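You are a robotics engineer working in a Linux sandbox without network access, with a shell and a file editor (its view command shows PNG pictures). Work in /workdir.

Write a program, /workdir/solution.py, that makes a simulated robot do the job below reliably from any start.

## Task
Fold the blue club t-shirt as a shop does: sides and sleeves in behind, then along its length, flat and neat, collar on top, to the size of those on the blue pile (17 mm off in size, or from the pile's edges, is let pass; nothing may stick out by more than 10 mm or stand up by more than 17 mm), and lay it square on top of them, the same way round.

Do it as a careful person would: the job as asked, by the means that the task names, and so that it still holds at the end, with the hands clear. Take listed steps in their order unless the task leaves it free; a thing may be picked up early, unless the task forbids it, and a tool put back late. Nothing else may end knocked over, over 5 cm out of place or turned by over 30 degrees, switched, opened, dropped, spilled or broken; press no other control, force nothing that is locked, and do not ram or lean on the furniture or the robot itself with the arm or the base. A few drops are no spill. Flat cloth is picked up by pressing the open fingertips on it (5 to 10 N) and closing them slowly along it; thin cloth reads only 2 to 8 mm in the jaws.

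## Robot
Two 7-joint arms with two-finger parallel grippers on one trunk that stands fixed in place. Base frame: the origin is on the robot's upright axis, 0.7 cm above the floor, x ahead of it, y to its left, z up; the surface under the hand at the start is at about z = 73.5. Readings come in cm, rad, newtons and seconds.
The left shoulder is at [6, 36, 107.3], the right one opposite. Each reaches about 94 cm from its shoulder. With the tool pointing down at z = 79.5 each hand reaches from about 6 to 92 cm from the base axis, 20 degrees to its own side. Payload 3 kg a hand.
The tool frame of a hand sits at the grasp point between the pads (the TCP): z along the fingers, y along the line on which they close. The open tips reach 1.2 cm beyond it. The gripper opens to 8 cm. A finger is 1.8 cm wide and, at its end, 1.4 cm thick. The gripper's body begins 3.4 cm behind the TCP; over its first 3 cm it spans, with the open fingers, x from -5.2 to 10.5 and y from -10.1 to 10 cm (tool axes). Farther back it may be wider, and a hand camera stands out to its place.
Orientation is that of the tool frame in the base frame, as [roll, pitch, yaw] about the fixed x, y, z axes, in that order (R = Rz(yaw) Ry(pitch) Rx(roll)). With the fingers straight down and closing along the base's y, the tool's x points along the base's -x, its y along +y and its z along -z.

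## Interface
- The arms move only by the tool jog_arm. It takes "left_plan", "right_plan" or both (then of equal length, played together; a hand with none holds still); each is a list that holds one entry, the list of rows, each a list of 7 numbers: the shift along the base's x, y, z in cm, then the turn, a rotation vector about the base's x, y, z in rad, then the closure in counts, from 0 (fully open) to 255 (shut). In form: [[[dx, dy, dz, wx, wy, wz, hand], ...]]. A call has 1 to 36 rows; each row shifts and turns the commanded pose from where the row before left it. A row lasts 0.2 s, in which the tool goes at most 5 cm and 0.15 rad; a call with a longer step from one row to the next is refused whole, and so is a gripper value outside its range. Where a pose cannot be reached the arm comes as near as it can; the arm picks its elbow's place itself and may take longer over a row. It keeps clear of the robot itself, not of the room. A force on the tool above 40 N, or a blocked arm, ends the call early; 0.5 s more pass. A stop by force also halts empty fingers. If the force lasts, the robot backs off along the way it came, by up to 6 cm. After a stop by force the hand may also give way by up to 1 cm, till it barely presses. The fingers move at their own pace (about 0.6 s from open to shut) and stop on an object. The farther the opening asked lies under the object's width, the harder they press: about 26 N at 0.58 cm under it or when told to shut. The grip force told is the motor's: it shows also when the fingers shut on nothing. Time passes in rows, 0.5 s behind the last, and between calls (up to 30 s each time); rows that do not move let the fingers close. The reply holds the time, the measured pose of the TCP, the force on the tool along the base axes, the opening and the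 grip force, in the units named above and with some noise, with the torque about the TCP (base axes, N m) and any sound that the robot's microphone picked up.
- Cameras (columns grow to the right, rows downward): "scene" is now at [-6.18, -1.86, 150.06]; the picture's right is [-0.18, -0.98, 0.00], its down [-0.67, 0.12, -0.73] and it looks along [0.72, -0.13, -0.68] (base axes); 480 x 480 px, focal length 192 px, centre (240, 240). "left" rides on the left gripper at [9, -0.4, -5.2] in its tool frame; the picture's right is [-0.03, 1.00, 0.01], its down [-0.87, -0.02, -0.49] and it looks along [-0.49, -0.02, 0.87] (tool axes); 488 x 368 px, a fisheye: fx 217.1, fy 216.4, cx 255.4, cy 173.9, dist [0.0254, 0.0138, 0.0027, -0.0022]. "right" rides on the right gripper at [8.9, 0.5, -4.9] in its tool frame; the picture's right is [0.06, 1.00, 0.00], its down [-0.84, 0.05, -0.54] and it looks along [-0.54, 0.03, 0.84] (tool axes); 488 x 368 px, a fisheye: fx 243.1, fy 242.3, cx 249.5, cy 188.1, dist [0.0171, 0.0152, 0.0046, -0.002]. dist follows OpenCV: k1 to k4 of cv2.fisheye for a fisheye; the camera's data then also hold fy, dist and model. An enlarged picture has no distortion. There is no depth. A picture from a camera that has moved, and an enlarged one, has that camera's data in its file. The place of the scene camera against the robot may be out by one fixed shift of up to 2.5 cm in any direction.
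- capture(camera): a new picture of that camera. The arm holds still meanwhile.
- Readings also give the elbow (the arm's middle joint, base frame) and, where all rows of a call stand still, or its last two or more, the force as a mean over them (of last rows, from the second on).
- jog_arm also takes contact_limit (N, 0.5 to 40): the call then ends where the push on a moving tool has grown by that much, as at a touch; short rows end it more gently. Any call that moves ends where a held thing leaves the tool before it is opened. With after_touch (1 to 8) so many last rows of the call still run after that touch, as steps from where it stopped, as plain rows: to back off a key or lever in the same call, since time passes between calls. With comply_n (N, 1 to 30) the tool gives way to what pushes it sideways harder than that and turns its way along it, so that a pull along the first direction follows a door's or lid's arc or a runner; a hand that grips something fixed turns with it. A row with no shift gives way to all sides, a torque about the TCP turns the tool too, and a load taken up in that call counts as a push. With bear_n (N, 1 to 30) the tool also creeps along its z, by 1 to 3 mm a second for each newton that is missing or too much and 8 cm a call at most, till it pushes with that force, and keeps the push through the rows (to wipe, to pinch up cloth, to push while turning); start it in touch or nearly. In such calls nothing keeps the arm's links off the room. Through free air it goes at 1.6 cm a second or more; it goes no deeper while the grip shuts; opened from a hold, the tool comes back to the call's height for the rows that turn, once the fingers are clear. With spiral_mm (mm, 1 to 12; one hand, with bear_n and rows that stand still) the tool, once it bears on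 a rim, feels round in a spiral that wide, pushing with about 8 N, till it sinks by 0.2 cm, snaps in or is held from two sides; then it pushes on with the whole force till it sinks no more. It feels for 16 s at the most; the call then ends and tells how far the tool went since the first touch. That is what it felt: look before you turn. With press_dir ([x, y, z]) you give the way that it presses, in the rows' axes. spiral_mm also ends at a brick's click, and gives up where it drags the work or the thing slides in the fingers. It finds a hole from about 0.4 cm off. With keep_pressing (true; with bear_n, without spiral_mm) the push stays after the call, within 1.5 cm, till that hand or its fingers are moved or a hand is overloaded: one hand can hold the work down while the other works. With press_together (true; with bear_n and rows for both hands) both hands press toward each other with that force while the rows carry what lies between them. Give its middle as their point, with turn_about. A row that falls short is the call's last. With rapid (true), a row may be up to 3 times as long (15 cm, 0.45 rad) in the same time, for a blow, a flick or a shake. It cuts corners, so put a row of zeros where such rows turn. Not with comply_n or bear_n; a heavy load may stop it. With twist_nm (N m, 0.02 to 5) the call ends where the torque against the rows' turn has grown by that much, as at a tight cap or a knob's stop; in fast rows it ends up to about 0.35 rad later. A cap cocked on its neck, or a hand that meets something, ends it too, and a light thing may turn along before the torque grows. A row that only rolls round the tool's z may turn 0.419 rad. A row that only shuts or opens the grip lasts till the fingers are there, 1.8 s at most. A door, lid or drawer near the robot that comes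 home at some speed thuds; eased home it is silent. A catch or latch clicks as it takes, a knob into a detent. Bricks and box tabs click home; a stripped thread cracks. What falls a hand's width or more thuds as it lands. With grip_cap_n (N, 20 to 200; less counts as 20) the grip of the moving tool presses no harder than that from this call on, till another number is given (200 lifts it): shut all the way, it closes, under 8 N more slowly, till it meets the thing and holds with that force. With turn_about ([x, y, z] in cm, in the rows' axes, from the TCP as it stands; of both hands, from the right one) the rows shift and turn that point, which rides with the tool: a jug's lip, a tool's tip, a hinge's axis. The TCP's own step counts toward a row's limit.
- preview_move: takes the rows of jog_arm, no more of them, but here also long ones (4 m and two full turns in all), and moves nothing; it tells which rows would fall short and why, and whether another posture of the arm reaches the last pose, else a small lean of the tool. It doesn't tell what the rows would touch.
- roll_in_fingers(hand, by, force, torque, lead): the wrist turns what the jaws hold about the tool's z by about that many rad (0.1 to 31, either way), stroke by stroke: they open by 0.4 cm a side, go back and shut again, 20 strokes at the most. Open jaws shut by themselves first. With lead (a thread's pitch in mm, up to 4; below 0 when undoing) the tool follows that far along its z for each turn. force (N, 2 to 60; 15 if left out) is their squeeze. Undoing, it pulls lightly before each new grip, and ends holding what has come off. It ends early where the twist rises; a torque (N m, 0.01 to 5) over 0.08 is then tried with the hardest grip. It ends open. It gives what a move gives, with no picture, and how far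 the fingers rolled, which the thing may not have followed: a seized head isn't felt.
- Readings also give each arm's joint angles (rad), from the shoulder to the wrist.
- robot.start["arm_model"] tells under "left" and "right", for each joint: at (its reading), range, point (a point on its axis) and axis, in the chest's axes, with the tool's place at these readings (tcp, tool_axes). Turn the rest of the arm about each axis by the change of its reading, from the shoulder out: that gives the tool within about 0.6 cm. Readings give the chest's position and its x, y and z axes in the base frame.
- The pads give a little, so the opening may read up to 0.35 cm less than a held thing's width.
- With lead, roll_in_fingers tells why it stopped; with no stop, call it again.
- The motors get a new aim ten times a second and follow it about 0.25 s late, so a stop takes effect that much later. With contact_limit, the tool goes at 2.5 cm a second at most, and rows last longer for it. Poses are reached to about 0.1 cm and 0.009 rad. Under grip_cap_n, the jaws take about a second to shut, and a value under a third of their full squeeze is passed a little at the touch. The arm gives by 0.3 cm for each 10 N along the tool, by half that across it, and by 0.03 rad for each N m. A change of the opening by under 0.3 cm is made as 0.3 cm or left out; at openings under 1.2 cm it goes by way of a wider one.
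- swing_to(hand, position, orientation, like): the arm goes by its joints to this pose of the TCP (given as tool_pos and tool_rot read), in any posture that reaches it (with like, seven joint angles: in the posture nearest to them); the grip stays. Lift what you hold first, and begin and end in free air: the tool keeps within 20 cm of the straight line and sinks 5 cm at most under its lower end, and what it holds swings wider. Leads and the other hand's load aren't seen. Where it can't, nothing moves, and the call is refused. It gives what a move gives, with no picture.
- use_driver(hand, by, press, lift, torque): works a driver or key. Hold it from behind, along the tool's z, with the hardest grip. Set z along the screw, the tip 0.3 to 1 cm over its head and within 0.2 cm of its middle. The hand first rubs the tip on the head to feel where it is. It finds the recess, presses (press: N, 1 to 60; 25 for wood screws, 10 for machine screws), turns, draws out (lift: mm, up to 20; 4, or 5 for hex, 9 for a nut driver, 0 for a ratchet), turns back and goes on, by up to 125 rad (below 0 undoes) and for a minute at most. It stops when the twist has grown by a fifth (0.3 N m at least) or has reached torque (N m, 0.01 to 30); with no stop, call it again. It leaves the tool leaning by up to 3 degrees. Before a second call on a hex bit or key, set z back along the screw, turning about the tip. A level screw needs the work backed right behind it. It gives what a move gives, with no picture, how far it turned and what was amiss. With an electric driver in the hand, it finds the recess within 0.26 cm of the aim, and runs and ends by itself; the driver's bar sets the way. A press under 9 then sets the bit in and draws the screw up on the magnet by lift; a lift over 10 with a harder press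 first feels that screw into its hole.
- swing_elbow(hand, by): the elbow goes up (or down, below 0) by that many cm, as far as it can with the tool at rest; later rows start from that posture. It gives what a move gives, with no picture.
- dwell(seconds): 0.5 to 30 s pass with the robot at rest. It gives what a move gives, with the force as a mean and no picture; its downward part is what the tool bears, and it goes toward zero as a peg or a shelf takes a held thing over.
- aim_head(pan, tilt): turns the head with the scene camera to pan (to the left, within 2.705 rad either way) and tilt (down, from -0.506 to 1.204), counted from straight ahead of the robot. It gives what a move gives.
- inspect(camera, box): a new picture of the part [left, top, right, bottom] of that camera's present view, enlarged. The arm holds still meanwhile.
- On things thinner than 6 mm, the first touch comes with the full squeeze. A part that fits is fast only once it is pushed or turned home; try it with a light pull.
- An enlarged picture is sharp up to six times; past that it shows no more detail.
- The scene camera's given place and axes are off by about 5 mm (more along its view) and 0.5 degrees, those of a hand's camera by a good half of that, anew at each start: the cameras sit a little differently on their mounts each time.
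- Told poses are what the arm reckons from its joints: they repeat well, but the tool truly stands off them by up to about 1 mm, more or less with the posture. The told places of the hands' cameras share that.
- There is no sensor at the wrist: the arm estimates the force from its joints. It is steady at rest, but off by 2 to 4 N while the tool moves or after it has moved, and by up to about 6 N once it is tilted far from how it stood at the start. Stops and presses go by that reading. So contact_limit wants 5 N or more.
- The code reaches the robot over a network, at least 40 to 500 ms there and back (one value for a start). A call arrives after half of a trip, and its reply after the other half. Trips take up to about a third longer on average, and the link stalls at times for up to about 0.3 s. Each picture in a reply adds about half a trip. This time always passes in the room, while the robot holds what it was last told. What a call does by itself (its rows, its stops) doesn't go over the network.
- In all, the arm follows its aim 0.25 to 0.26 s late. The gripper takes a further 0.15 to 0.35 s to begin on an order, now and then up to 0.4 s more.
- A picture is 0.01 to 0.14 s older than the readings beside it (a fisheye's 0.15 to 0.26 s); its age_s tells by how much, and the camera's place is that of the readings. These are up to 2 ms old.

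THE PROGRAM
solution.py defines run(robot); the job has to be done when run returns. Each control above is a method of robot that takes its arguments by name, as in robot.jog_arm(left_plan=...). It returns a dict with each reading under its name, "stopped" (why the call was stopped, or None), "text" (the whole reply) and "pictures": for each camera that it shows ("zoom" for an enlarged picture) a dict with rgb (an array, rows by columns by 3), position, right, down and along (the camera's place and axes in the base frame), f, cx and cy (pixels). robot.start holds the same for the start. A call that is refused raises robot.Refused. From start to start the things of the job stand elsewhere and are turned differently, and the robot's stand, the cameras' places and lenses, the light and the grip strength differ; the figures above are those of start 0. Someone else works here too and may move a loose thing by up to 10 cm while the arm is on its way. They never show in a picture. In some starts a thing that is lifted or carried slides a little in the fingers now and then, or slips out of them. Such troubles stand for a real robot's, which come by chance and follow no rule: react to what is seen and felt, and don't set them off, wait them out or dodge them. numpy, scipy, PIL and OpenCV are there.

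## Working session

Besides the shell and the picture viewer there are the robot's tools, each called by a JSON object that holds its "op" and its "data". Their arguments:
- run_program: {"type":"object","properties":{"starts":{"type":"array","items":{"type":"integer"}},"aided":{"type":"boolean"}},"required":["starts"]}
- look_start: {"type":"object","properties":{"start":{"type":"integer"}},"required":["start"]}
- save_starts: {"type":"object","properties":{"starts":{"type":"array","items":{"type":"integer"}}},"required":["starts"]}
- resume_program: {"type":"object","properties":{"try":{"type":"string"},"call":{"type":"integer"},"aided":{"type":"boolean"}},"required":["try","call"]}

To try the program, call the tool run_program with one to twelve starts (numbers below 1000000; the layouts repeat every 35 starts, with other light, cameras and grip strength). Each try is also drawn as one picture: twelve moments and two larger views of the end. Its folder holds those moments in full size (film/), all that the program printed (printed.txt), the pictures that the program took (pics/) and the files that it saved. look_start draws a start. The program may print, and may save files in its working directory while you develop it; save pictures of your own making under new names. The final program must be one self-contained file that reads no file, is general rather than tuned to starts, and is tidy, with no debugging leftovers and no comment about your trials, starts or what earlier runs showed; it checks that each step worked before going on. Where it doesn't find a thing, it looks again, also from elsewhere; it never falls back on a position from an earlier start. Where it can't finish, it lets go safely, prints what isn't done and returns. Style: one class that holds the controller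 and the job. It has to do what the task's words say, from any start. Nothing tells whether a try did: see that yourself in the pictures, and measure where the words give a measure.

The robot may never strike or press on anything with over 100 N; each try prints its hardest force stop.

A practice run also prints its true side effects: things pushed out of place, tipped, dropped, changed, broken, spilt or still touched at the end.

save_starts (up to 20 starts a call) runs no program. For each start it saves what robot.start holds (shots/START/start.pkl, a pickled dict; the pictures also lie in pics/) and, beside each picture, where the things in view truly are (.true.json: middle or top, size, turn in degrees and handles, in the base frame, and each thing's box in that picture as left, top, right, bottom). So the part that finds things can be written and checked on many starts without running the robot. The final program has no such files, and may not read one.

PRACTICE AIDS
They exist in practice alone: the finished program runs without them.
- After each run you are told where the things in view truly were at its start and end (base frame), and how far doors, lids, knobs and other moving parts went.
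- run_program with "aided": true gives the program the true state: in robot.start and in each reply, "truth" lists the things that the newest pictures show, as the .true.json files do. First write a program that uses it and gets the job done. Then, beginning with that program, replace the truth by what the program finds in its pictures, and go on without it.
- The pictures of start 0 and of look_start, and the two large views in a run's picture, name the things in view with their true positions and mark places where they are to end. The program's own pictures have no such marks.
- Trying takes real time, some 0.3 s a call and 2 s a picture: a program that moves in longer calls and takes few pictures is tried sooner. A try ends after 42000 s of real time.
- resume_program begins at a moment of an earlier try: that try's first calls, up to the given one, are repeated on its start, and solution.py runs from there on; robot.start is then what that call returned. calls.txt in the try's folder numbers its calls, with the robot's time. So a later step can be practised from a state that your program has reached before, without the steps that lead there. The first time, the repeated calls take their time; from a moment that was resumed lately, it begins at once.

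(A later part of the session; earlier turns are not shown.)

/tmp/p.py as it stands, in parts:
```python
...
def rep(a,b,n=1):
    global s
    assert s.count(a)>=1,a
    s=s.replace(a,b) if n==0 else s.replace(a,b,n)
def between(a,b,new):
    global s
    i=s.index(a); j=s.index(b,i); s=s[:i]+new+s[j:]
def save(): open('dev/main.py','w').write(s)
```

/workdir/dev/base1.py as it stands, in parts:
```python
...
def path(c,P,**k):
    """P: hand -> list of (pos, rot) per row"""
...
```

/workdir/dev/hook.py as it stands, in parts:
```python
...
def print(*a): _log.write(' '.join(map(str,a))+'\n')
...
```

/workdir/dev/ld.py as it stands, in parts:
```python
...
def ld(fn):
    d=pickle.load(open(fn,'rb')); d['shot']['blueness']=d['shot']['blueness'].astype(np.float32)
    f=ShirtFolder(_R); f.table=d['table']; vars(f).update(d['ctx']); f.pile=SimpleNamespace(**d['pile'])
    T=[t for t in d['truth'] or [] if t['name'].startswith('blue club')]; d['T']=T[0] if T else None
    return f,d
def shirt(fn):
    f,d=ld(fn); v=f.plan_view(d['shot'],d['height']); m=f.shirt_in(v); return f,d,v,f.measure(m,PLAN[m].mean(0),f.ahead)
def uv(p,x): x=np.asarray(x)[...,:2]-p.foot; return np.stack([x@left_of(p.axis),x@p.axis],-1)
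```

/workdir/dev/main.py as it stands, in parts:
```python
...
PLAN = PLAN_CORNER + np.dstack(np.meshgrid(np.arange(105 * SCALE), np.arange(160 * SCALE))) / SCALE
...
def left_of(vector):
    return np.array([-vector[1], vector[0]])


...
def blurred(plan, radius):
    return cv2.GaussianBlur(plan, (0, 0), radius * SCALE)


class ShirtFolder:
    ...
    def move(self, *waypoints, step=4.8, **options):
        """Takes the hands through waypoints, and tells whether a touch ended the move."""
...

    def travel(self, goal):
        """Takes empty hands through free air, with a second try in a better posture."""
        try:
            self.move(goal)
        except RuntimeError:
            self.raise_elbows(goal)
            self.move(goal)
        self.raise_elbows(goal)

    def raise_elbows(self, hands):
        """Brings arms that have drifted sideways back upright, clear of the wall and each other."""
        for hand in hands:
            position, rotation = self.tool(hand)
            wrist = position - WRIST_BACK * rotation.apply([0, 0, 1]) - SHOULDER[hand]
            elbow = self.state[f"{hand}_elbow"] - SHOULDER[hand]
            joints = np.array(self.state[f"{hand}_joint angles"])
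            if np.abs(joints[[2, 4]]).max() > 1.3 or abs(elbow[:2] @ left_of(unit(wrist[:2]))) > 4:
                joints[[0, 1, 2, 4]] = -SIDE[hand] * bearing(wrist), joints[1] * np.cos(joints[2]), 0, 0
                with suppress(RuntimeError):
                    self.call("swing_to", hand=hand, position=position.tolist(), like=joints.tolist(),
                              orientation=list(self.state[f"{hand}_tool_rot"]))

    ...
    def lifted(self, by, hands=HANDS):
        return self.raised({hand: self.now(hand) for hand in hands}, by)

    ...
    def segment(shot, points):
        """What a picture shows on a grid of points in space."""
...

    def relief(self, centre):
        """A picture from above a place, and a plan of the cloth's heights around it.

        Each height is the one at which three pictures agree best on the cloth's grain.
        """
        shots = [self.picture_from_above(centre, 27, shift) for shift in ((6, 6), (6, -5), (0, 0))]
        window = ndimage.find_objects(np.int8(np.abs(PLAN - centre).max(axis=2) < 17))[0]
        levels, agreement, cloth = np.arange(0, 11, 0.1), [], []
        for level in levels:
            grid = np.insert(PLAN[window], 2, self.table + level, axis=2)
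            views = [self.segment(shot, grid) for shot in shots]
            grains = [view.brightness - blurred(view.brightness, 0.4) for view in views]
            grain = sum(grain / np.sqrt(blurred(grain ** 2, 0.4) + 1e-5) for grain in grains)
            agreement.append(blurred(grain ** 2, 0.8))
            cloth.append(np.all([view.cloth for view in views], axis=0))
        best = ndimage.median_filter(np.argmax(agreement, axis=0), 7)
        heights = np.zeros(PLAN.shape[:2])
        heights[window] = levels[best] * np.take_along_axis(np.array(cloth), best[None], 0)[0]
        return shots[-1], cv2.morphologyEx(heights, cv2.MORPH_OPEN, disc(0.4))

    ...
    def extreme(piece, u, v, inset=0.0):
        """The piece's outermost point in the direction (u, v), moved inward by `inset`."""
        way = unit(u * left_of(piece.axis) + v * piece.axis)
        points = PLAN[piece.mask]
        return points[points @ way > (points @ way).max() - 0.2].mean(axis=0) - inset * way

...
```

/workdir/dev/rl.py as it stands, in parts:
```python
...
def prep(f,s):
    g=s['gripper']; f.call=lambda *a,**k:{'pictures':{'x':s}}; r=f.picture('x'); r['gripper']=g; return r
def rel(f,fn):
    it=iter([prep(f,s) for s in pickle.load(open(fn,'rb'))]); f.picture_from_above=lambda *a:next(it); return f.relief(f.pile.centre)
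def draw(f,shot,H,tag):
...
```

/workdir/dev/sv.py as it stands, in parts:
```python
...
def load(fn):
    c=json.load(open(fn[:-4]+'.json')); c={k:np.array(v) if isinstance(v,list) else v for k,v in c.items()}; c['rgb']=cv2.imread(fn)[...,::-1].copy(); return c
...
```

```bash
cd /workdir && cat dev/ld.py && cat > /tmp/tb.py <<'E'
import sys; sys.path.insert(0,'/workdir/dev')
from rl import *
ims=[]
for r in sorted(glob.glob('runs/04[67]_*')):
    if not os.path.exists(r+'/hm_01_.pkl'): continue
    f,d=ld(r+'/v01_pile.pkl'); shots=[prep(f,s) for s in pickle.load(open(r+'/hm_01_.pkl','rb'))]
    c=f.pile.emblem
    window = ndimage.find_objects(np.int8(np.abs(PLAN - c).max(axis=2) < 22))[0]
    levels=np.arange(-3,2.5,.1); A=[]
    for level in levels:
        grid = np.insert(PLAN[window], 2, f.table + level, axis=2)
        views = [f.segment(s, grid) for s in shots]
        grains = [v.brightness - blurred(v.brightness, 0.4) for v in views]
        grain = sum(g / np.sqrt(blurred(g ** 2, 0.4) + 1e-5) for g in grains)
        if level==levels[0]:
            vs=[f.segment(s,np.insert(PLAN[window],2,f.table,axis=2)) for s in shots]
            ok=np.all([v.seen for v in vs],0)&~np.any([v.cloth for v in vs],0)&(PLAN[window]@f.ahead>f.near+3)
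            ok=ndimage.binary_erosion(ok,iterations=12)
        A.append((grain**2)[ok].mean())
    A=np.array(A); print(r,'pile h %.1f'%f.pile.height,'table lvl %.1f'%levels[A.argmax()],'peak %.2f base %.2f'%(A.max(),np.median(A)),'-> %.1f'%(f.pile.height-levels[A.argmax()]))
E
python3 /tmp/tb.py
```

```text
import sys,pickle,glob; sys.path.insert(0,'/workdir/dev')
from main import *; from mont import mont; from view import render
np.set_printoptions(precision=1,suppress=True,linewidth=200)
class _R:
    start={}
def ld(fn):
    d=pickle.load(open(fn,'rb')); d['shot']['blueness']=d['shot']['blueness'].astype(np.float32)
    f=ShirtFolder(_R); f.table=d['table']; vars(f).update(d['ctx']); f.pile=SimpleNamespace(**d['pile'])
    T=[t for t in d['truth'] or [] if t['name'].startswith('blue club')]; d['T']=T[0] if T else None
    return f,d
def shirt(fn):
    f,d=ld(fn); v=f.plan_view(d['shot'],d['height']); m=f.shirt_in(v); return f,d,v,f.measure(m,PLAN[m].mean(0),f.ahead)
def uv(p,x): x=np.asarray(x)[...,:2]-p.foot; return np.stack([x@left_of(p.axis),x@p.axis],-1)
runs/046_start36 pile h 3.8 table lvl -0.2 peak 2.51 base 2.37 -> 4.0
runs/046_start37 pile h 3.0 table lvl -1.0 peak 2.06 base 1.84 -> 4.0
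runs/046_start39 pile h 3.1 table lvl -0.6 peak 2.61 base 2.42 -> 3.7
runs/046_start40 pile h 3.9 table lvl 0.1 peak 2.35 base 2.26 -> 3.8
runs/046_start43 pile h 3.5 table lvl -1.0 peak 2.27 base 2.14 -> 4.5
runs/046_start45 pile h 3.1 table lvl 0.5 peak 2.69 base 2.63 -> 2.6
runs/046_start55 pile h 3.0 table lvl -0.3 peak 2.56 base 2.34 -> 3.3
runs/046_start57 pile h 2.2 table lvl -1.4 peak 3.14 base 2.70 -> 3.6
runs/046_start60 pile h 2.9 table lvl -0.5 peak 2.67 base 2.50 -> 3.4
runs/046_start61 pile h 3.3 table lvl -0.7 peak 2.26 base 2.07 -> 4.0
runs/046_start65 pile h 2.7 table lvl -1.3 peak 2.20 base 2.09 -> 4.0
runs/046_start68 pile h 3.5 table lvl -0.7 peak 2.65 base 2.42 -> 4.2
runs/047_start40 pile h 4.0 table lvl -0.7 peak 2.49 base 2.34 -> 4.7
runs/047_start57 pile h 2.9 table lvl -0.9 peak 3.17 base 2.72 -> 3.8
runs/047_start60 pile h 2.9 table lvl -0.6 peak 2.66 base 2.45 -> 3.5
runs/047_start65 pile h 3.0 table lvl -1.2 peak 2.28 base 2.14 -> 4.2
```

```bash
cd /workdir && cat > /tmp/fin.py <<'E'
import sys,os,re; sys.path.insert(0,'/workdir/dev')
from ld import *
for r in sys.argv[1:]:
    L=open(r+'/log.txt').read().split('\n'); n=None
    for i,l in enumerate(L):
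        if l.startswith('fold_side'):
            n=[int(x.split()[1]) for x in L[:i] if x.startswith('    look')][-1]; break
    if n is None: continue
    for fn in sorted(glob.glob(r+'/v*shirt.pkl')):
        if pickle.load(open(fn,'rb'))['n']==n:
            f,d,v,s=shirt(fn); T=d['T']; c=uv(s,T['own_corners'])
            R=[((side*(f.extreme(s,side,.3)-s.foot)@left_of(s.axis))+.3*((f.extreme(s,side,.3)-s.foot)@s.axis-s.length))/s.width for side in(1,-1)]
            print(r[5:],'L%.1f W%.1f r%.3f'%(s.length,s.width,s.length/s.width),'R %.3f %.3f'%tuple(R),'hem',c[:2].ravel(),'sl',(c[2:]-[0,s.length]).ravel(),'neck %.1f'%(uv(s,T['neck'])[1]-s.length),'open',T['lies_open'],'top %.1f'%(T['top_z']-f.table))
E
python3 /tmp/fin.py runs/039_* runs/042_* runs/046_*
```

```text
039_start38 L42.9 W32.2 r1.333 R 0.693 0.660 hem [-14.3  -0.3  14.4   0.8] sl [ 24.6 -11.4 -23.4  -9.9] neck -2.0 open 0.97 top 1.8
039_start58 L41.9 W32.4 r1.293 R 0.677 0.570 hem [-16.   -0.6  14.8  -0.5] sl [ 24.1 -10.1 -18.9 -14.2] neck -1.3 open 0.95 top 2.5
039_start62 L42.5 W32.6 r1.302 R 0.672 0.657 hem [-15.2   0.7  14.4   0.2] sl [ 23.6 -10.1 -22.7  -9. ] neck -1.0 open 0.97 top 2.3
039_start69 L42.3 W31.8 r1.330 R 0.666 0.654 hem [-16.    0.3  15.   -0.2] sl [ 23.8 -10.7 -23.   -9.9] neck -1.1 open 0.96 top 2.1
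042_start37 L42.4 W32.2 r1.316 R 0.658 0.648 hem [-15.2  -0.2  14.8  -0.9] sl [ 23.6 -10.8 -23.2  -9.8] neck -1.6 open 0.97 top 1.9
042_start42 L42.7 W31.9 r1.341 R 0.680 0.667 hem [-15.9   0.1  12.3   2.1] sl [ 24.   -9.9 -23.  -10.1] neck -1.3 open 0.95 top 2.4
042_start45 L41.4 W32.0 r1.293 R 0.665 0.621 hem [-15.3  -1.1  15.   -1.1] sl [ 23.9 -12.2 -22.8  -9.1] neck -2.1 open 0.95 top 1.5
042_start46 L42.4 W32.0 r1.326 R 0.690 0.659 hem [-15.6   1.6  15.    0.5] sl [ 24.3 -10.7 -23.7  -8.8] neck -1.3 open 0.97 top 2.0
042_start47 L42.7 W32.3 r1.322 R 0.687 0.640 hem [-14.3   0.8  15.5   1.1] sl [ 24.7 -10.8 -21.7 -10.7] neck -1.3 open 0.96 top 2.1
042_start52 L42.3 W31.8 r1.332 R 0.704 0.642 hem [-14.7   0.7  14.6  -0. ] sl [ 24.2  -9.8 -23.2  -9.6] neck -1.0 open 0.96 top 2.2
042_start57 L41.8 W31.4 r1.332 R 0.681 0.645 hem [-12.7   1.9  14.3   0.1] sl [ 24.6 -11.6 -22.   -8.7] neck -0.7 open 0.95 top 1.7
042_start67 L42.1 W32.4 r1.301 R 0.675 0.631 hem [-15.1  -0.7  15.2   0.7] sl [ 24.3  -9.6 -24.2 -10.8] neck -1.0 open 0.98 top 2.0
046_start36 L43.4 W32.5 r1.334 R 0.685 0.635 hem [-16.6   1.4  14.7   0.5] sl [ 24.4 -11.2 -23.6 -10.1] neck -1.7 open 0.97 top 2.0
046_start37 L43.1 W31.8 r1.355 R 0.680 0.676 hem [-16.1  -0.3  14.8  -0.3] sl [ 23.7  -9.5 -23.8  -9.6] neck -1.3 open 0.99 top 2.1
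046_start39 L41.4 W31.7 r1.305 R 0.659 0.652 hem [-13.8   3.   14.8  -1.4] sl [ 23.7 -10.3 -22.8 -11.3] neck -2.0 open 0.91 top 2.4
046_start40 L41.3 W31.9 r1.295 R 0.670 0.634 hem [-15.7  -0.9  15.1  -0.5] sl [ 23.5 -10.6 -22.3  -9.2] neck -1.8 open 0.95 top 1.7
046_start55 L43.4 W31.9 r1.361 R 0.661 0.654 hem [-14.8  -0.7  15.3   0. ] sl [ 23.7  -9.8 -23.5 -10.4] neck -1.5 open 0.98 top 2.0
046_start57 L42.7 W31.9 r1.337 R 0.683 0.630 hem [-13.7   1.1  14.4   0.5] sl [ 24.2  -9.7 -22.   -9.8] neck -1.0 open 0.97 top 2.4
046_start60 L43.6 W31.4 r1.389 R 0.646 0.581 hem [-15.7   0.5  15.3   0.4] sl [ 23.  -10.2 -20.1 -10.5] neck -1.3 open 0.96 top 2.2
046_start61 L43.6 W32.0 r1.361 R 0.678 0.658 hem [-13.9   2.   14.7   1.2] sl [ 22.9  -9.4 -22.6 -10. ] neck -0.7 open 0.97 top 2.7
046_start65 L43.0 W31.7 r1.357 R 0.663 0.669 hem [-15.4  -0.3  15.4  -0.7] sl [ 23.9 -10.1 -22.7  -9.3] neck -1.4 open 0.99 top 2.3
046_start68 L42.7 W32.7 r1.306 R 0.667 0.647 hem [-14.9   1.   14.5  -0.2] sl [ 24.2 -10.  -22.9  -9.3] neck -1.3 open 0.97 top 2.2
```

```bash
cd /workdir && ls shots | head -40 | tr '\n' ' '; ls shots/0 shots/0/pics; python3 - <<'E'
import json,glob
for fn in glob.glob('shots/0/pics/*scene*.true.json'):
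    d=json.load(open(fn)); 
    for t in (d if isinstance(d,list) else d.get('things',d)):
        if 'shirt' in str(t): print(t)
E
cat > /tmp/pc.py <<'E'
import sys,os,re; sys.path.insert(0,'/workdir/dev')
from ld import *
for r in sys.argv[1:]:
    f,d=ld(r+'/v01_pile.pkl')
    for t in d['truth']:
        if t['name'].startswith('folded') and t['top_z']-f.table>3: print(r[5:],'L%.1f W%.1f'%(f.pile.length,f.pile.width),uv(f.pile,t['centre']),uv(f.pile,t['corners']).ravel())
E
python3 /tmp/pc.py runs/046_*; cat runs/046_start65/printed.txt | head -30
```

```text
0 1 10 11 12 13 14 15 16 17 18 19 2 20 21 22 23 24 25 26 27 28 29 3 30 31 32 33 34 4 5 6 7 8 9 shots/0:
pics
start.pkl

shots/0/pics:
000_left.json
000_left.png
000_left.true.json
000_right.json
000_right.png
000_right.true.json
000_scene.json
000_scene.png
000_scene.true.json
{'name': 'blue club t-shirt', 'centre': [64.9, -3.9, 76.1], 'corners': [[73.3, -14.4, 74.2], [69.9, 6.4, 74.3], [54.5, 1.2, 74.0], [57.6, -10.8, 76.6]], 'top_z': 80.8, 'own_corners': [[66.6, -4.9, 73.6], [64.1, 1.3, 73.6], [62.5, 5.2, 74.0], [70.4, -12.2, 73.6]], 'lies_open': 0.24, 'neck': [66.6, 7.4, 73.6], 'box': [195, 235, 241, 268]}
{'name': 'folded club t-shirt', 'centre': [67.0, -35.3, 76.5], 'corners': [[77.2, -27.4, 77.1], [58.7, -25.5, 77.0], [59.1, -45.9, 76.7], [73.0, -47.3, 76.7]], 'top_z': 77.5, 'box': [257, 227, 300, 251]}
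{'name': 'folded club t-shirt', 'centre': [67.6, -35.9, 74.5], 'corners': [[78.0, -28.5, 75.1], [59.7, -25.8, 75.2], [59.2, -46.1, 74.8], [73.0, -48.1, 74.7]], 'top_z': 75.5, 'box': [257, 235, 300, 252]}
046_start36 L21.9 W18.2 [-0.6 10.9] [  8.6  19.9   6.3  -0.4  -7.7  -0.6 -10.1  19.7]
046_start37 L21.9 W18.3 [-0.3 11. ] [ 8.9 20.   6.6 -0.4 -7.4 -0.5 -9.7 19.7]
046_start39 L21.8 W18.2 [ 0.4 11.1] [-9.  19.9  9.6 20.   7.3 -0.2 -6.6 -0.4]
046_start40 L21.8 W18.1 [-0.1 10.6] [ 9.1 19.6  6.8 -0.6 -7.1 -0.9 -9.5 19.3]
046_start43 L21.8 W18.2 [-0.4 11.3] [-9.9 20.1  8.7 20.3  6.5  0.  -7.5 -0.1]
046_start45 L22.1 W18.4 [-0.1 10.5] [ 9.1 19.4  6.7 -0.9 -7.2 -0.9 -9.5 19.3]
046_start55 L22.1 W18.3 [ 0.3 11.3] [-9.1 20.1  9.5 20.3  7.2  0.  -6.8 -0.1]
046_start57 L22.3 W18.5 [-0.4 11.2] [-9.8 20.   8.8 20.3  6.5 -0.1 -7.4 -0.2]
046_start60 L21.7 W18.0 [-0.4 10.9] [ 8.8 19.9  6.6 -0.4 -7.4 -0.5 -9.9 19.7]
046_start61 L22.3 W18.5 [-0.3 11.3] [-9.8 19.9  8.8 20.2  6.7 -0.1 -7.3 -0.3]
046_start65 L21.8 W18.3 [ 0.1 10.9] [-9.1 19.8  9.4 19.8  6.9 -0.5 -6.9 -0.5]
046_start68 L22.1 W18.3 [-0.  11.2] [-9.5 19.9  9.1 20.2  6.9 -0.1 -7.  -0.3]
```

View /workdir/runs/046_start65/film.png

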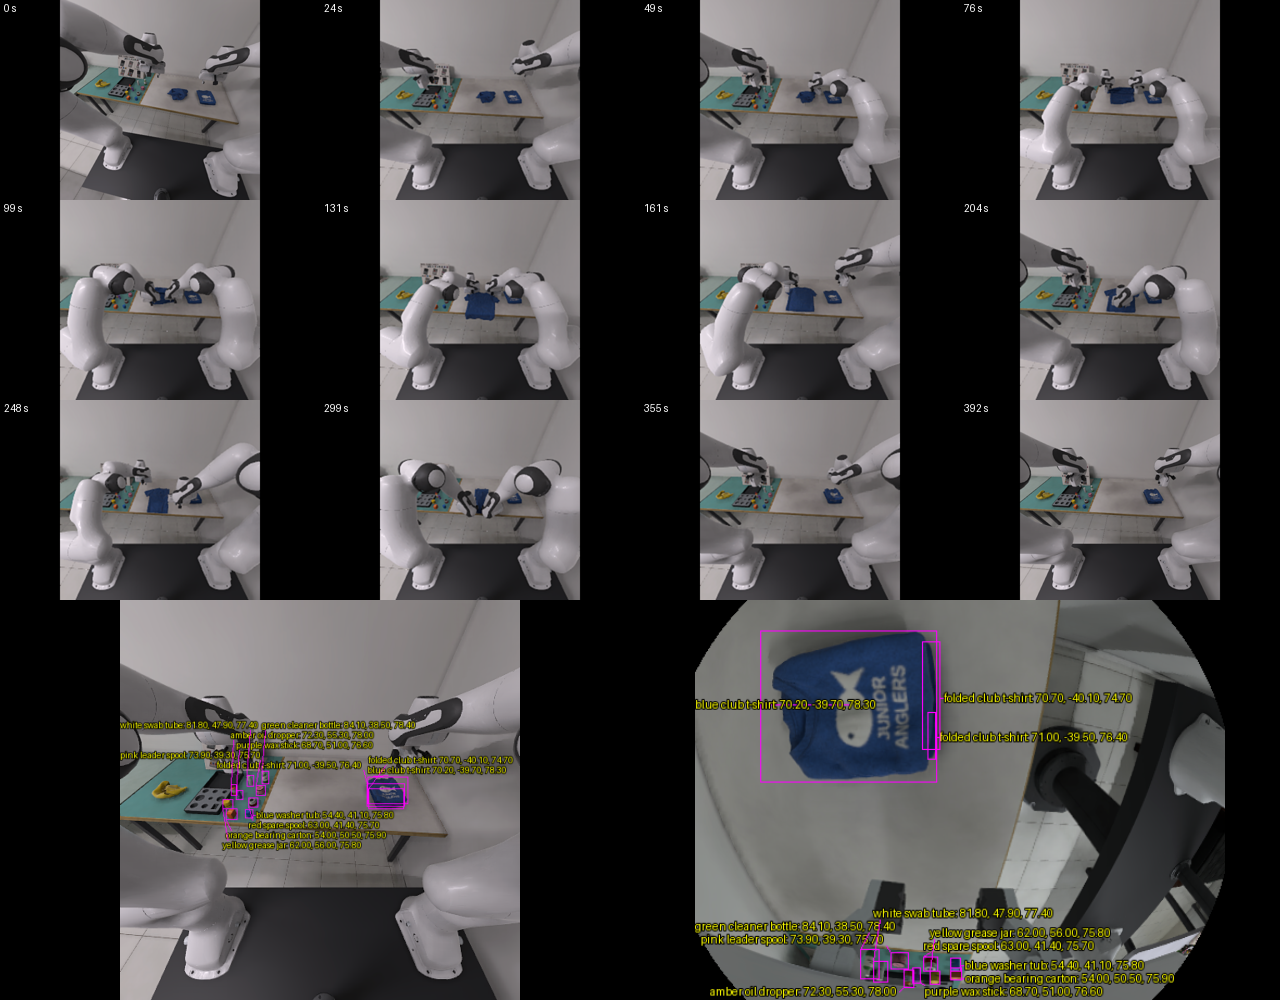

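```bash
cd /workdir && head -14 runs/046_start36/arm.txt | sed 's/ \[[^|]*| / /' ; for r in runs/04[26]_*; do echo $r $(awk '{print $5":"$1}' $r/arm.txt | sort -n | head -4); done
```

```text
2 jog_a t2.6 wall 99 [ 47.  -22.9  33.    0.   -0.2  -0. ] e[  7. -35. 140.] q[ 0.1 -0.2  0.2  2.3  0.1  1.3  0.2]
6 jog_a t6.8 wall 21 [ 47.  -23.   33.    0.   -0.2  -0. ] e[  7. -35. 140.] q[ 0.1 -0.2  0.2  2.3  0.1  1.3  0.2]
7 jog_a t10.8 wall 21 [ 47.  -23.   33.    0.   -0.2  -0. ] e[  7. -35. 140.] q[ 0.1 -0.2  0.2  2.3  0.1  1.3  0.2]
8 jog_a t15.3 wall 21 [ 47.  -23.   31.3   0.   -0.2  -0. ] e[  7. -35. 140.] q[ 0.1 -0.2  0.2  2.3  0.1  1.3  0.2]
9 jog_a t20.5 wall 10 [ 41.4 -35.4  36.    2.5   0.3  -0.3] e[-10. -44. 134.] q[ 0.4 -0.8 -0.2  2.8 -0.5  1.  -2. ]
10 swing t22.0 wall 17 [ 41.4 -35.4  36.    2.5   0.3  -0.3] e[-12. -36. 135.] q[ 0.1 -0.8  0.1  2.8 -0.3  0.9 -2.2]
12 jog_a t24.0 wall 21 [ 47.9 -28.7  26.9   2.5   0.3  -0.3] e[  1. -34. 140.] q[ 0.  -0.4  0.2  2.7 -0.4  0.6 -1.9]
14 jog_a t25.9 wall 20 [ 47.9 -39.8  27.1   2.5   0.3  -0.2] e[ -0. -36. 139.] q[-0.1 -0.5  0.   2.8 -0.4  0.5 -2.2]
16 jog_a t27.4 wall 19 [ 41.9 -34.7  27.    2.5   0.3  -0.3] e[ -7. -35. 137.] q[ 0.  -0.7  0.1  2.9 -0.4  0.6 -2.1]
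18 jog_a t31.6 wall 24 [48.4  0.4 41.   3.2  0.4  0. ] e[  7. -33. 140.] q[ 0.4 -0.2  0.4  2.1 -0.3  0.9 -2.3]
20 jog_a t35.8 wall 24 [48.4  0.3 40.9  3.2  0.4  0. ] e[  7. -33. 140.] q[ 0.4 -0.2  0.4  2.1 -0.3  0.9 -2.3]
21 jog_a t38.3 wall 30 [ 70.  -16.4  11.2   2.   -0.    0. ] e[ 30. -30. 128.] q[ 0.2  0.6  0.1  1.7 -0.1  0.8 -1.7]
23 jog_a t40.5 wall 32 [ 70.  -16.4   2.    2.    0.    0. ] e[ 34. -29. 123.] q[ 0.2  0.8  0.1  1.7 -0.1  0.7 -1.7]
24 jog_a t42.3 wall 32 [ 70.1 -16.3   1.5   2.   -0.    0. ] e[ 34. -29. 123.] q[ 0.2  0.8  0.1  1.7 -0.1  0.7 -1.7]
runs/042_start37 40:136 42:129 42:134 42:139
runs/042_start40 20:116 20:117 20:119 20:120
runs/042_start42 11:9 14:108 14:13 16:148
runs/042_start45 33:286 33:291 33:296 33:297
runs/042_start46 36:148 36:149 37:143 37:144
runs/042_start47 12:123 19:9 22:13 25:120
runs/042_start52 16:6 16:7 16:8 16:9
runs/042_start57 11:138 11:143 11:148 11:150
runs/042_start61 99:10 99:2 99:6
runs/042_start67 13:9 14:247 14:250 14:251
runs/046_start36 10:9 16:170 16:209 17:10
runs/046_start37 39:162 39:163 39:164 39:165
runs/046_start39 25:150 25:170 25:171 26:139
runs/046_start40 19:6 19:7 19:8 20:116
runs/046_start43 27:9 28:116 28:117 28:119
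runs/046_start45 44:13 45:100 45:101 45:125
runs/046_start55 17:9 18:171 18:172 18:183
runs/046_start57 12:159 12:9 13:154 13:155
runs/046_start60 19:203 20:191 21:100 21:101
runs/046_start61 18:9 21:135 25:10 25:119
runs/046_start65 26:146 26:155 26:62 26:63
runs/046_start68 24:190 24:191 24:192 24:193
```

```bash
cd /workdir && grep -vE "swing|changed by" runs/046_start45/log.txt | cut -c1-170 | head -70; python3 dev/view.py 6 260 runs/046_start45/v0[2-9]*.pkl runs/046_start45/v1*.pkl
```

```text
survey n0 t0 real0
    relief 1  n16 mid 3.1 med 3.1 max 10.9 [3.9 1.9]
    table 74.29 yaw 12.0 near 36.5 mat 16.5 origin [40.2 -6.3] pile c[ 68.9 -42.2] a2.6 L22.1 W18.4 h3.10 e[ 67.4 -41.4] ea2.6
    look 18 c[67.1 -7.2] a-20.0 L24.4 W18.0 area 358 flat/sl 0 0.502 0.578 off -15.9 open 0.24 top 7.2
    fit 0.43 axis -67 crease 2 hem 0 sleeves 0
pick n18 t32 real36 right
    pinch 24 diff 0.10 r [77.4 -9.6  1.4] lean0.01 F5 w0.31 dt 8.9
draw_out n24 t44 real97 right
    pinch 30  l [53.   2.2  1.4] lean0.01 F7 w0.77 dt 10.5
lay_hanging_side_out n30 t63 real335
    look 37 c[74.1  1.9] a78.2 L20.9 W22.5 area 500 flat/sl 0 0.931 0.546 off 18.8 open 0.34 top 4.4
    fit 0.62 axis -87 crease 0 hem 0 sleeves 0
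pick n37 t78 real450 left
    pinch 43 diff 0.10 l [68.5 21.3  1.6] lean0.00 F-0 w0.51 dt 8.7
draw_out n43 t93 real504 left
    pinch 49  r [60.2 -4.7  1.4] lean0.00 F5 w0.29 dt 5.5
lay_hanging_side_out n49 t106 real625
    look 56 c[74.5  1.7] a-63.5 L26.5 W16.3 area 473 flat/sl 0 0.430 0.599 off -15.5 open 0.34 top 4.4
    fit 0.61 axis -87 crease 0 hem 0 sleeves 0
pick n56 t120 real730 right
    pinch 62 diff 0.11 r [ 80.5 -18.6   1.4] lean0.01 F4 w0.42 dt 7.8
draw_out n62 t131 real768 right
    pinch 68  l [61.8 -2.1  1.5] lean0.00 F4 w0.66 dt 8.1
lay_hanging_side_out n68 t147 real1003
    look 75 c[70.2  2.4] a20.5 L19.4 W24.3 area 492 flat/sl 0 1.223 1.313 off 5.2 open 0.35 top 5.6
    fit 0.59 axis -6 crease 2 hem 0 sleeves 0
pick n75 t161 real1192 left
    pinch 81 diff 0.11 r [ 79.  -16.6   1.5] lean0.01 F3 w0.51 dt 8.9
draw_out n81 t174 real1257 right
    pinch 87  l [61.5  3.7  1.4] lean0.01 F6 w0.35 dt 7.0
lay_hanging_side_out n87 t188 real1499
    look 94 c[70.9  3.8] a-56.6 L34.8 W25.2 area 724 flat/sl 0 0.459 0.586 off -8.2 open 0.5 top 4.2
    fit 0.78 axis 6 crease 4 hem 0 sleeves 0
pick n94 t205 real1660 left
    pinch 100 diff 0.12 l [56.8 15.8  1.6] lean0.00 F1 w0.22 dt 7.4
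draw_out n100 t218 real1734 left
    pinch 106  r [ 52.3 -15.1   1.4] lean0.01 F4 w0.33 dt 6.9
lay_hanging_side_out n106 t232 real1950
    look 111 c[64.2  0.3] a10.7 L29.3 W31.8 area 982 flat/sl 0 1.080 1.159 off 1.1 open 0.68 top 3.1
    fit 0.89 axis 12 crease 8 hem 2 sleeves 2
    pinch 118 diff 0.05 l [49.4 11.5  1.5] lean0.01 F5 w0.26 r [ 54.8 -15.6   1.4] lean0.01 F5 w0.64 dt 10.6
lay_by_hem n118 t262 real2316 27.66828509322542
    look 124 c[62.2 -1.7] a10.3 L43.3 W31.5 area 1364 flat/sl 1 0.683 0.674 off -0.3 open 0.9 top 3.9
slide n124 t281 real2574 12
    look 133 c[61.  10.6] a20.6 L40.5 W31.0 area 1294 flat/sl 0 0.659 0.782 off 13.7 open 0.85 top 4.0
slide n133 t300 real2659
    look 142 c[60.8 -3.2] a-3.6 L40.8 W31.8 area 1348 flat/sl 1 0.826 0.733 off -3.9 open 0.9 top 2.6
slide n142 t316 real2764 12
    look 151 c[59.8  9.7] a10.8 L36.5 W31.3 area 1145 flat/sl 0 0.784 0.786 off 11.3 open 0.78 top 3.7
    fit 0.86 axis 145 crease 10 hem 0 sleeves 2
    pinch 158 diff 0.07 l [67.5 29.6  1.6] lean0.00 F7 w0.40 r [43.3 -5.2  1.4] lean0.01 F4 w0.53 dt 11.0
lay_hanging_side_out n158 t353 real3092
    look 165 c[67.1  2.3] a18.5 L20.2 W29.3 area 641 flat/sl 0 1.313 1.511 off 5.0 open 0.44 top 3.5
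    fit 0.74 axis 54 crease 2 hem 0 sleeves 0
pick n165 t367 real3264 right
    pinch 171 diff 0.15 r [61.1 -9.3  1.5] lean0.00 F7 w0.70 dt 14.2
draw_out n171 t385 real3455 right
STOP limit
end n173 t392 real3616
    truth {'centre': [59.4, -19.2, 80.4], 'corners': [[66.1, -3.4, 74.9], [50.9, -5.9, 75.4], [55.4, -29.2, 79.0], [63.1, -35.1, 96.4]], 'top_z': 97.3, 'own_corners': [[5
    truth {'centre': [68.4, -42.3, 77.2], 'corners': [[76.9, -32.7, 77.7], [56.7, -36.0, 77.4], [57.3, -49.9, 77.4], [77.6, -51.3, 77.8]], 'top_z': 78.2}
    truth {'centre': [67.9, -42.9, 75.2], 'corners': [[76.7, -33.8, 75.9], [56.6, -36.1, 75.5], [56.5, -50.0, 75.4], [76.6, -52.3, 75.9]], 'top_z': 76.2}
```

View /tmp/m.png

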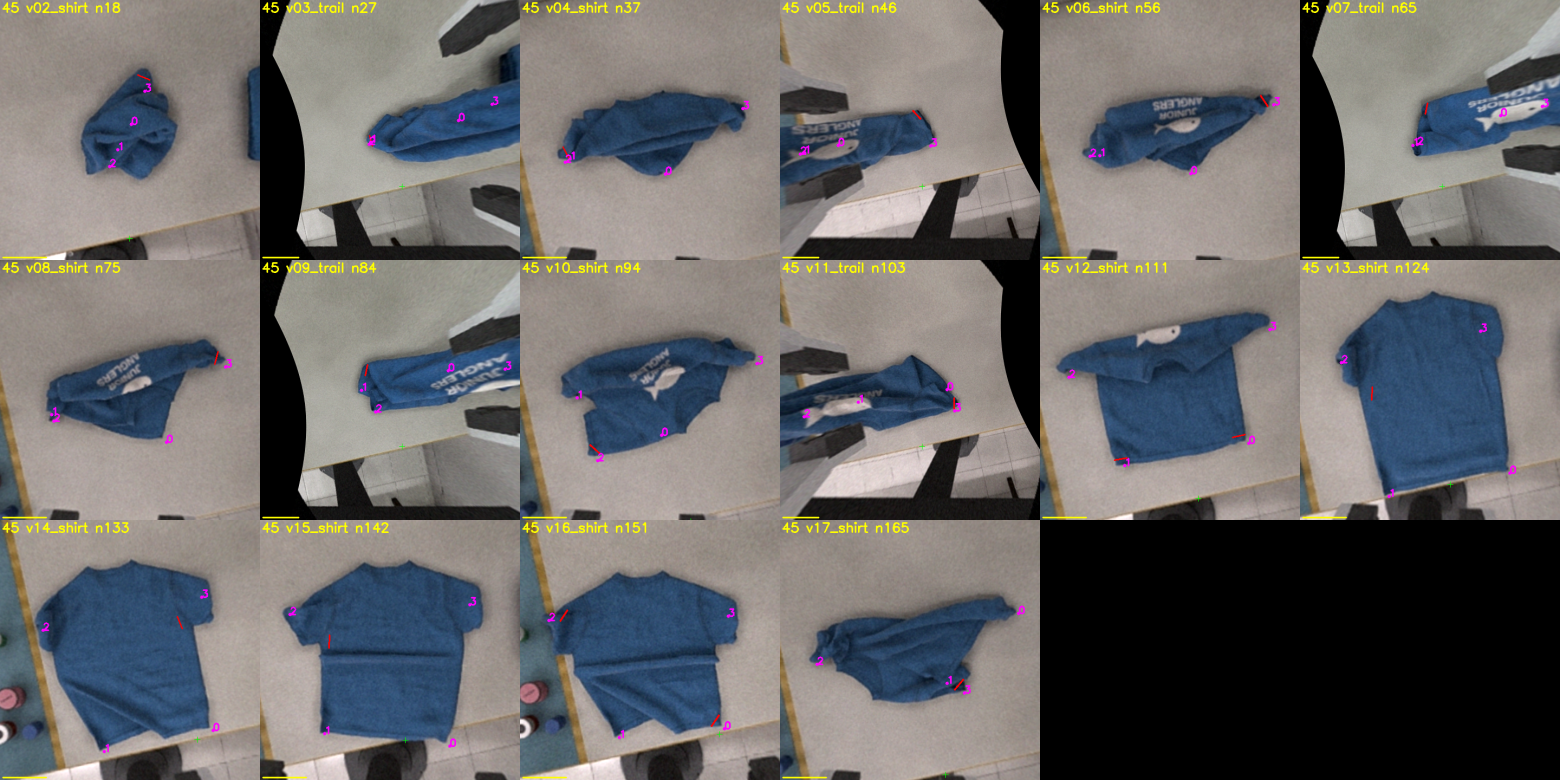

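```bash
cd /workdir && sh -c 'for x in "042_start47 118 126" "042_start57 130 151" "046_start57 151 166" "042_start67 244 252" "046_start36 167 171"; do set -- $x; echo == $1 $(grep "table " runs/$1/log.txt | cut -c1-110); awk -v a=$2 -v b=$3 "\$1>=a && \$1<=b" runs/$1/arm.txt | sed "s/ t[0-9.]* / /; s/ \[[^|]*| / /; s/  */ /g"; done'; cat dev/elb.py | head -40
```

```text
== 042_start47 table 73.71 yaw 3.5 near 25.9 mat 35.0 origin [38.5 5.1] pile c[ 46. -32.4] a7.9 L21.7 W18.1 h3.80 e[ 44
118 jog_a wall 31 [ 40.6 -33.2 6.5 -1.4 0.1 0. ] e[ 19. -33. 137.] q[ 0.2 0.2 0. 2.9 0.7 -0. 1. ]
119 jog_a wall 26 [ 38.7 -33.5 12.5 -1.4 -0. 0. ] e[ 9. -38. 140.] q[ 0.5 -0.2 -0.4 2.9 -0.1 0.4 1.6]
120 jog_a wall 25 [ 45.9 -32.3 17.8 0.1 -0. 0. ] e[ 10. -39. 140.] q[ 0.7 -0.2 -0.6 2.7 -0.2 0.6 0.1]
121 jog_a wall 30 [ 42.7 -29.8 10.7 0.1 0. -0. ] e[ 14. -35. 139.] q[ 0.9 0. -0.7 2.8 -0. 0.3 0.1]
122 jog_a wall 32 [ 49.5 -34.9 10.8 0.1 0. -0. ] e[ 18. -32. 137.] q[ 0.7 0.2 -0.7 2.6 0.3 0.4 -0.3]
123 jog_a wall 12 [ 40.4 -29.4 29.9 2.6 0.3 -0.2] e[ -4. -53. 134.] q[ 0.8 -0.8 -0.6 2.9 -0.9 1. -1.7]
124 swing wall 27 [ 40.4 -29.4 29.9 2.6 0.3 -0.2] e[ -9. -39. 136.] q[ 0.2 -0.7 0.1 2.9 -0.4 0.7 -2.1]
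126 jog_a wall 26 [ 44.5 -33. 5.8 0.1 0. -0. ] e[ 21. -38. 136.] q[-0.2 0.2 0.3 2.7 -0.3 0.2 0.2]
== 042_start57 table 75.42 yaw 11.0 near 30.7 mat 46.5 origin [38.5 9.3] pile c[ 56.1 -25.8] a14.9 L21.9 W18.1 h2.89 e[
130 jog_a wall 24 [ 69.5 -22.2 24.9 -1.3 0. 0. ] e[ 23. -25. 133.] q[ 0.8 0.5 -0.7 1.8 0.4 1.1 1.3]
132 jog_a wall 20 [ 50.9 -27.2 5.6 -1.3 0.3 0.1] e[ 24. -29. 134.] q[ 0.3 0.4 0.1 2.4 1.7 -0.1 -0. ]
133 jog_a wall 20 [ 50.9 -27.2 5.6 -1.3 0.3 0.1] e[ 23. -29. 134.] q[ 0.3 0.4 0.1 2.4 1.8 -0.1 -0.1]
134 jog_a wall 19 [ 49. -27.7 11.5 -1.3 0.3 0.1] e[ 16. -32. 138.] q[ 0.6 0.1 -0.2 2.7 0.8 -0. 0.9]
135 jog_a wall 19 [ 56.2 -25.9 17. 0.3 -0. 0. ] e[ 17. -32. 138.] q[ 0.7 0.1 -0.5 2.3 0.1 0.7 -0.1]
136 jog_a wall 21 [ 52.5 -23.6 9.8 0.3 0. 0. ] e[ 19. -29. 136.] q[ 0.7 0.2 -0.4 2.5 0.2 0.5 -0.1]
137 jog_a wall 22 [ 59.9 -27.8 9.9 0.3 0. 0. ] e[ 23. -28. 134.] q[ 0.6 0.4 -0.5 2.2 0.3 0.6 -0.3]
138 jog_a wall 11 [ 50.4 -23.2 30.1 2.7 0.4 -0.2] e[ 5. -42. 139.] q[ 0.8 -0.4 -0.4 2.6 -0.7 0.7 -1.9]
140 jog_a wall 23 [ 55.8 -25.1 4.9 0.4 0. 0. ] e[ 24. -27. 133.] q[ 0.6 0.4 -0.3 2.3 0.4 0.4 -0.5]
141 jog_a wall 22 [ 54.5 -26.9 4.8 0.3 -0. 0. ] e[ 24. -27. 133.] q[ 0.6 0.4 -0.4 2.4 0.4 0.4 -0.4]
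142 jog_a wall 21 [ 54.5 -27. 10.7 0.3 -0. 0. ] e[ 20. -30. 136.] q[ 0.7 0.2 -0.5 2.4 0.2 0.5 -0.2]
143 jog_a wall 11 [ 50.4 -23.4 30. 2.7 0.4 -0.2] e[ 5. -42. 139.] q[ 0.8 -0.4 -0.5 2.6 -0.7 0.7 -1.9]
145 jog_a wall 23 [ 55.2 -25.5 4.8 0.3 0. -0. ] e[ 24. -27. 133.] q[ 0.6 0.4 -0.4 2.4 0.4 0.4 -0.4]
146 jog_a wall 22 [ 54.9 -26.7 4.8 0.3 -0. 0. ] e[ 24. -27. 133.] q[ 0.6 0.4 -0.4 2.4 0.4 0.4 -0.4]
147 jog_a wall 21 [ 54.9 -26.8 10.7 0.3 -0. -0. ] e[ 20. -29. 136.] q[ 0.7 0.3 -0.5 2.4 0.2 0.5 -0.2]
148 jog_a wall 11 [ 50.3 -23.3 30. 2.7 0.4 -0.1] e[ 5. -43. 139.] q[ 0.8 -0.4 -0.5 2.6 -0.7 0.7 -1.9]
150 jog_a wall 11 [ 50.3 -23.3 29.9 2.7 0.4 -0.2] e[ 5. -43. 139.] q[ 0.8 -0.4 -0.5 2.6 -0.7 0.7 -1.9]
151 jog_a wall 12 [ 50.3 -23.1 31. 2.7 0.4 -0.2] e[ 4. -42. 139.] q[ 0.7 -0.4 -0.4 2.6 -0.6 0.8 -2. ]
== 046_start57 table 75.37 yaw 11.2 near 30.9 mat 47.0 origin [38.5 9.4] pile c[ 56.1 -25.8] a14.8 L22.3 W18.5 h2.20 e[
154 jog_a wall 13 [ 50.2 -27.5 4.9 -1.3 0.3 0.1] e[ 25. -36. 134.] q[-0.2 0.4 0.5 2.6 0.8 -0.3 0.7]
155 jog_a wall 13 [ 50.2 -27.5 4.7 -1.3 0.3 0.1] e[ 26. -35. 134.] q[-0.2 0.4 0.5 2.6 0.8 -0.3 0.7]
156 jog_a wall 17 [ 48.2 -28. 10.6 -1.3 0.3 0.1] e[ 17. -33. 138.] q[ 0.1 0.1 0.3 2.8 0.8 -0.1 0.9]
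157 jog_a wall 16 [ 56.4 -17.4 27.1 2.7 0.4 -0.2] e[ 12. -35. 139.] q[ 0.9 -0.1 -0.5 2.4 -0.6 0.6 -1.9]
159 jog_a wall 12 [ 56.3 -28.5 27. 2.7 0.4 -0.2] e[ 9. -40. 140.] q[ 0.8 -0.2 -0.6 2.5 -0.6 0.6 -2.1]
160 swing wall 18 [ 56.3 -28.5 27.1 2.7 0.4 -0.2] e[ 8. -34. 140.] q[-0.1 -0.2 0.2 2.5 -0.4 0.5 -2.3]
162 jog_a wall 19 [ 50.3 -23.4 27. 2.7 0.4 -0.2] e[ 3. -34. 140.] q[ 0. -0.3 0.3 2.6 -0.3 0.5 -2.2]
164 jog_a wall 15 [ 56.1 -25.7 16.2 0.3 0. 0. ] e[ 18. -35. 137.] q[-0.1 0.1 0.3 2.4 -0.1 0.7 -0. ]
165 jog_a wall 14 [ 55.5 -22.8 9.3 0.3 -0. -0. ] e[ 23. -35. 135.] q[-0.1 0.3 0.4 2.3 -0.3 0.5 0.2]
166 jog_a wall 14 [ 48. -31.2 9.2 0.3 0. -0. ] e[ 18. -37. 138.] q[-0.3 0.1 0.4 2.7 -0.1 0.4 -0. ]
== 042_start67 table 74.03 yaw 2.5 near 24.2 mat 46.5 origin [38.5 14.1] pile c[ 59.9 -25.4] a21.6 L22.3 W18.5 h2.37 e[ 5
244 jog_a wall 17 [ 52.9 -28.1 11. -1.2 0.3 0.1] e[ 20. -35. 137.] q[-0.1 0.2 0.3 2.7 0.2 0. 1.2]
245 jog_a wall 16 [ 60. -25.3 16.3 0.4 0. -0. ] e[ 22. -37. 136.] q[-0.3 0.3 0.5 2.2 -0.2 0.7 -0. ]
246 jog_a wall 16 [ 56. -23.7 9.4 0.4 0. 0. ] e[ 24. -36. 134.] q[-0.2 0.4 0.4 2.3 -0.3 0.5 0.1]
247 jog_a wall 14 [ 63.7 -27.1 9.3 0.4 0. 0. ] e[ 28. -38. 131.] q[-0.2 0.5 0.4 2.1 -0.3 0.6 -0. ]
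248 jog_a wall 22 [ 54.2 -22.7 30. 2.7 0.4 -0.2] e[ 6. -31. 140.] q[-0.3 -0.3 0.6 2.5 -0.2 0.6 -2.3]
250 jog_a wall 14 [ 60.1 -25.6 4.5 0.3 0. -0. ] e[ 29. -38. 130.] q[-0.2 0.6 0.4 2.2 -0.5 0.5 0.2]
251 jog_a wall 14 [ 58. -25.9 4.4 0.4 0. 0. ] e[ 29. -39. 131.] q[-0.3 0.5 0.4 2.3 -0.5 0.4 0.2]
252 jog_a wall 14 [ 57.8 -25.9 10.2 0.4 -0. 0. ] e[ 25. -38. 134.] q[-0.3 0.4 0.5 2.3 -0.3 0.5 0.1]
== 046_start36 table 75.21 yaw -10.5 near 34.1 mat 45.5 origin [38.5 3.6] pile c[ 47.8 -39.9] a-23.7 L21.9 W18.2 h3.80 e
168 jog_a wall 17 [ 49. -40.9 26.9 2.4 0.3 -0.2] e[ 1. -38. 140.] q[ 0.1 -0.4 -0.2 2.7 -0.6 0.6 -2.1]
170 jog_a wall 16 [ 43.2 -35.9 27. 2.4 0.3 -0.3] e[ -5. -39. 138.] q[ 0.2 -0.6 -0.1 2.9 -0.6 0.7 -2. ]
import sys,re,numpy as np
sys.path.insert(0,'dev'); from main import *
for fn in sys.argv[1:]:
    out=[]
    for l in open(fn):
        g=[np.array(x.split(),float) for x in re.findall(r'\[([^\]]*)\]',l)]; w=l.split(); s=w[0]+('s' if w[1]=='swing' else '')
        for h,(p,e,q) in zip(HANDS,(g[:3],g[3:])):
            wr=p[:2]-20.7*p[4:]-SHOULDER[h][:2]; s+=' %d/%d'%((e[:2]-SHOULDER[h][:2])@left_of(unit(wr)),np.degrees(p[3]-bearing(wr)))
        out.append(s+' w'+w[4])
    print(fn,' | '.join(out))
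```

```bash
cd /workdir
python3 - <<'E'
exec(open('dev/p.py').read())
between('    def travel(self, goal):','    def raise_elbows','''    def travel(self, goal):
        """Takes empty hands through free air, in legs so short that the elbows stay upright."""
        start = self.lifted(0, goal)
        legs = 1 + int(max(abs(goal[hand][3] - start[hand][3]) for hand in goal) / 0.9)
        for share in np.linspace(0, 1, legs + 1)[1:]:
            leg = {hand: start[hand] + share * (goal[hand] - start[hand]) for hand in goal}
            try:
                self.move(leg)
            except RuntimeError:
                self.raise_elbows(leg)
                self.move(leg)
            self.raise_elbows(leg)

''')
rep('''    def relief(self, centre):''','''    def relief(self, centre, lowest, highest):''')
rep('np.arange(0, 11, 0.1), [], []','np.arange(lowest, highest, 0.1), [], []')
rep('''            grain = sum(grain / np.sqrt(blurred(grain ** 2, 0.4) + 1e-5) for grain in grains)
            agreement.append(blurred(grain ** 2, 0.8))
''','''            grains = np.array([grain / np.sqrt(blurred(grain ** 2, 0.4) + 1e-5) for grain in grains])
            shared = (grains * np.roll(grains, 1, axis=0)).sum(axis=0)
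            agreement.append(blurred(shared, 0.8) + 0.4 * blurred(shared, 2.4))
''')
save()
E
cat dev/p.py; sed -i 's/return f.relief(f.pile.centre)/return f.relief(f.pile.centre,0,11)/' dev/rl.py; python3 dev/rl.py 9 - runs/046_start{36,37,39,55,57,60,61,65,68}/hm_03_.pkl
```

```text
import re
s=open('dev/main.py').read()
def rep(a,b,n=1):
    global s
    assert s.count(a)>=1,a
    s=s.replace(a,b) if n==0 else s.replace(a,b,n)
def between(a,b,new):
    global s
    i=s.index(a); j=s.index(b,i); s=s[:i]+new+s[j:]
def save(): open('dev/main.py','w').write(s)
```

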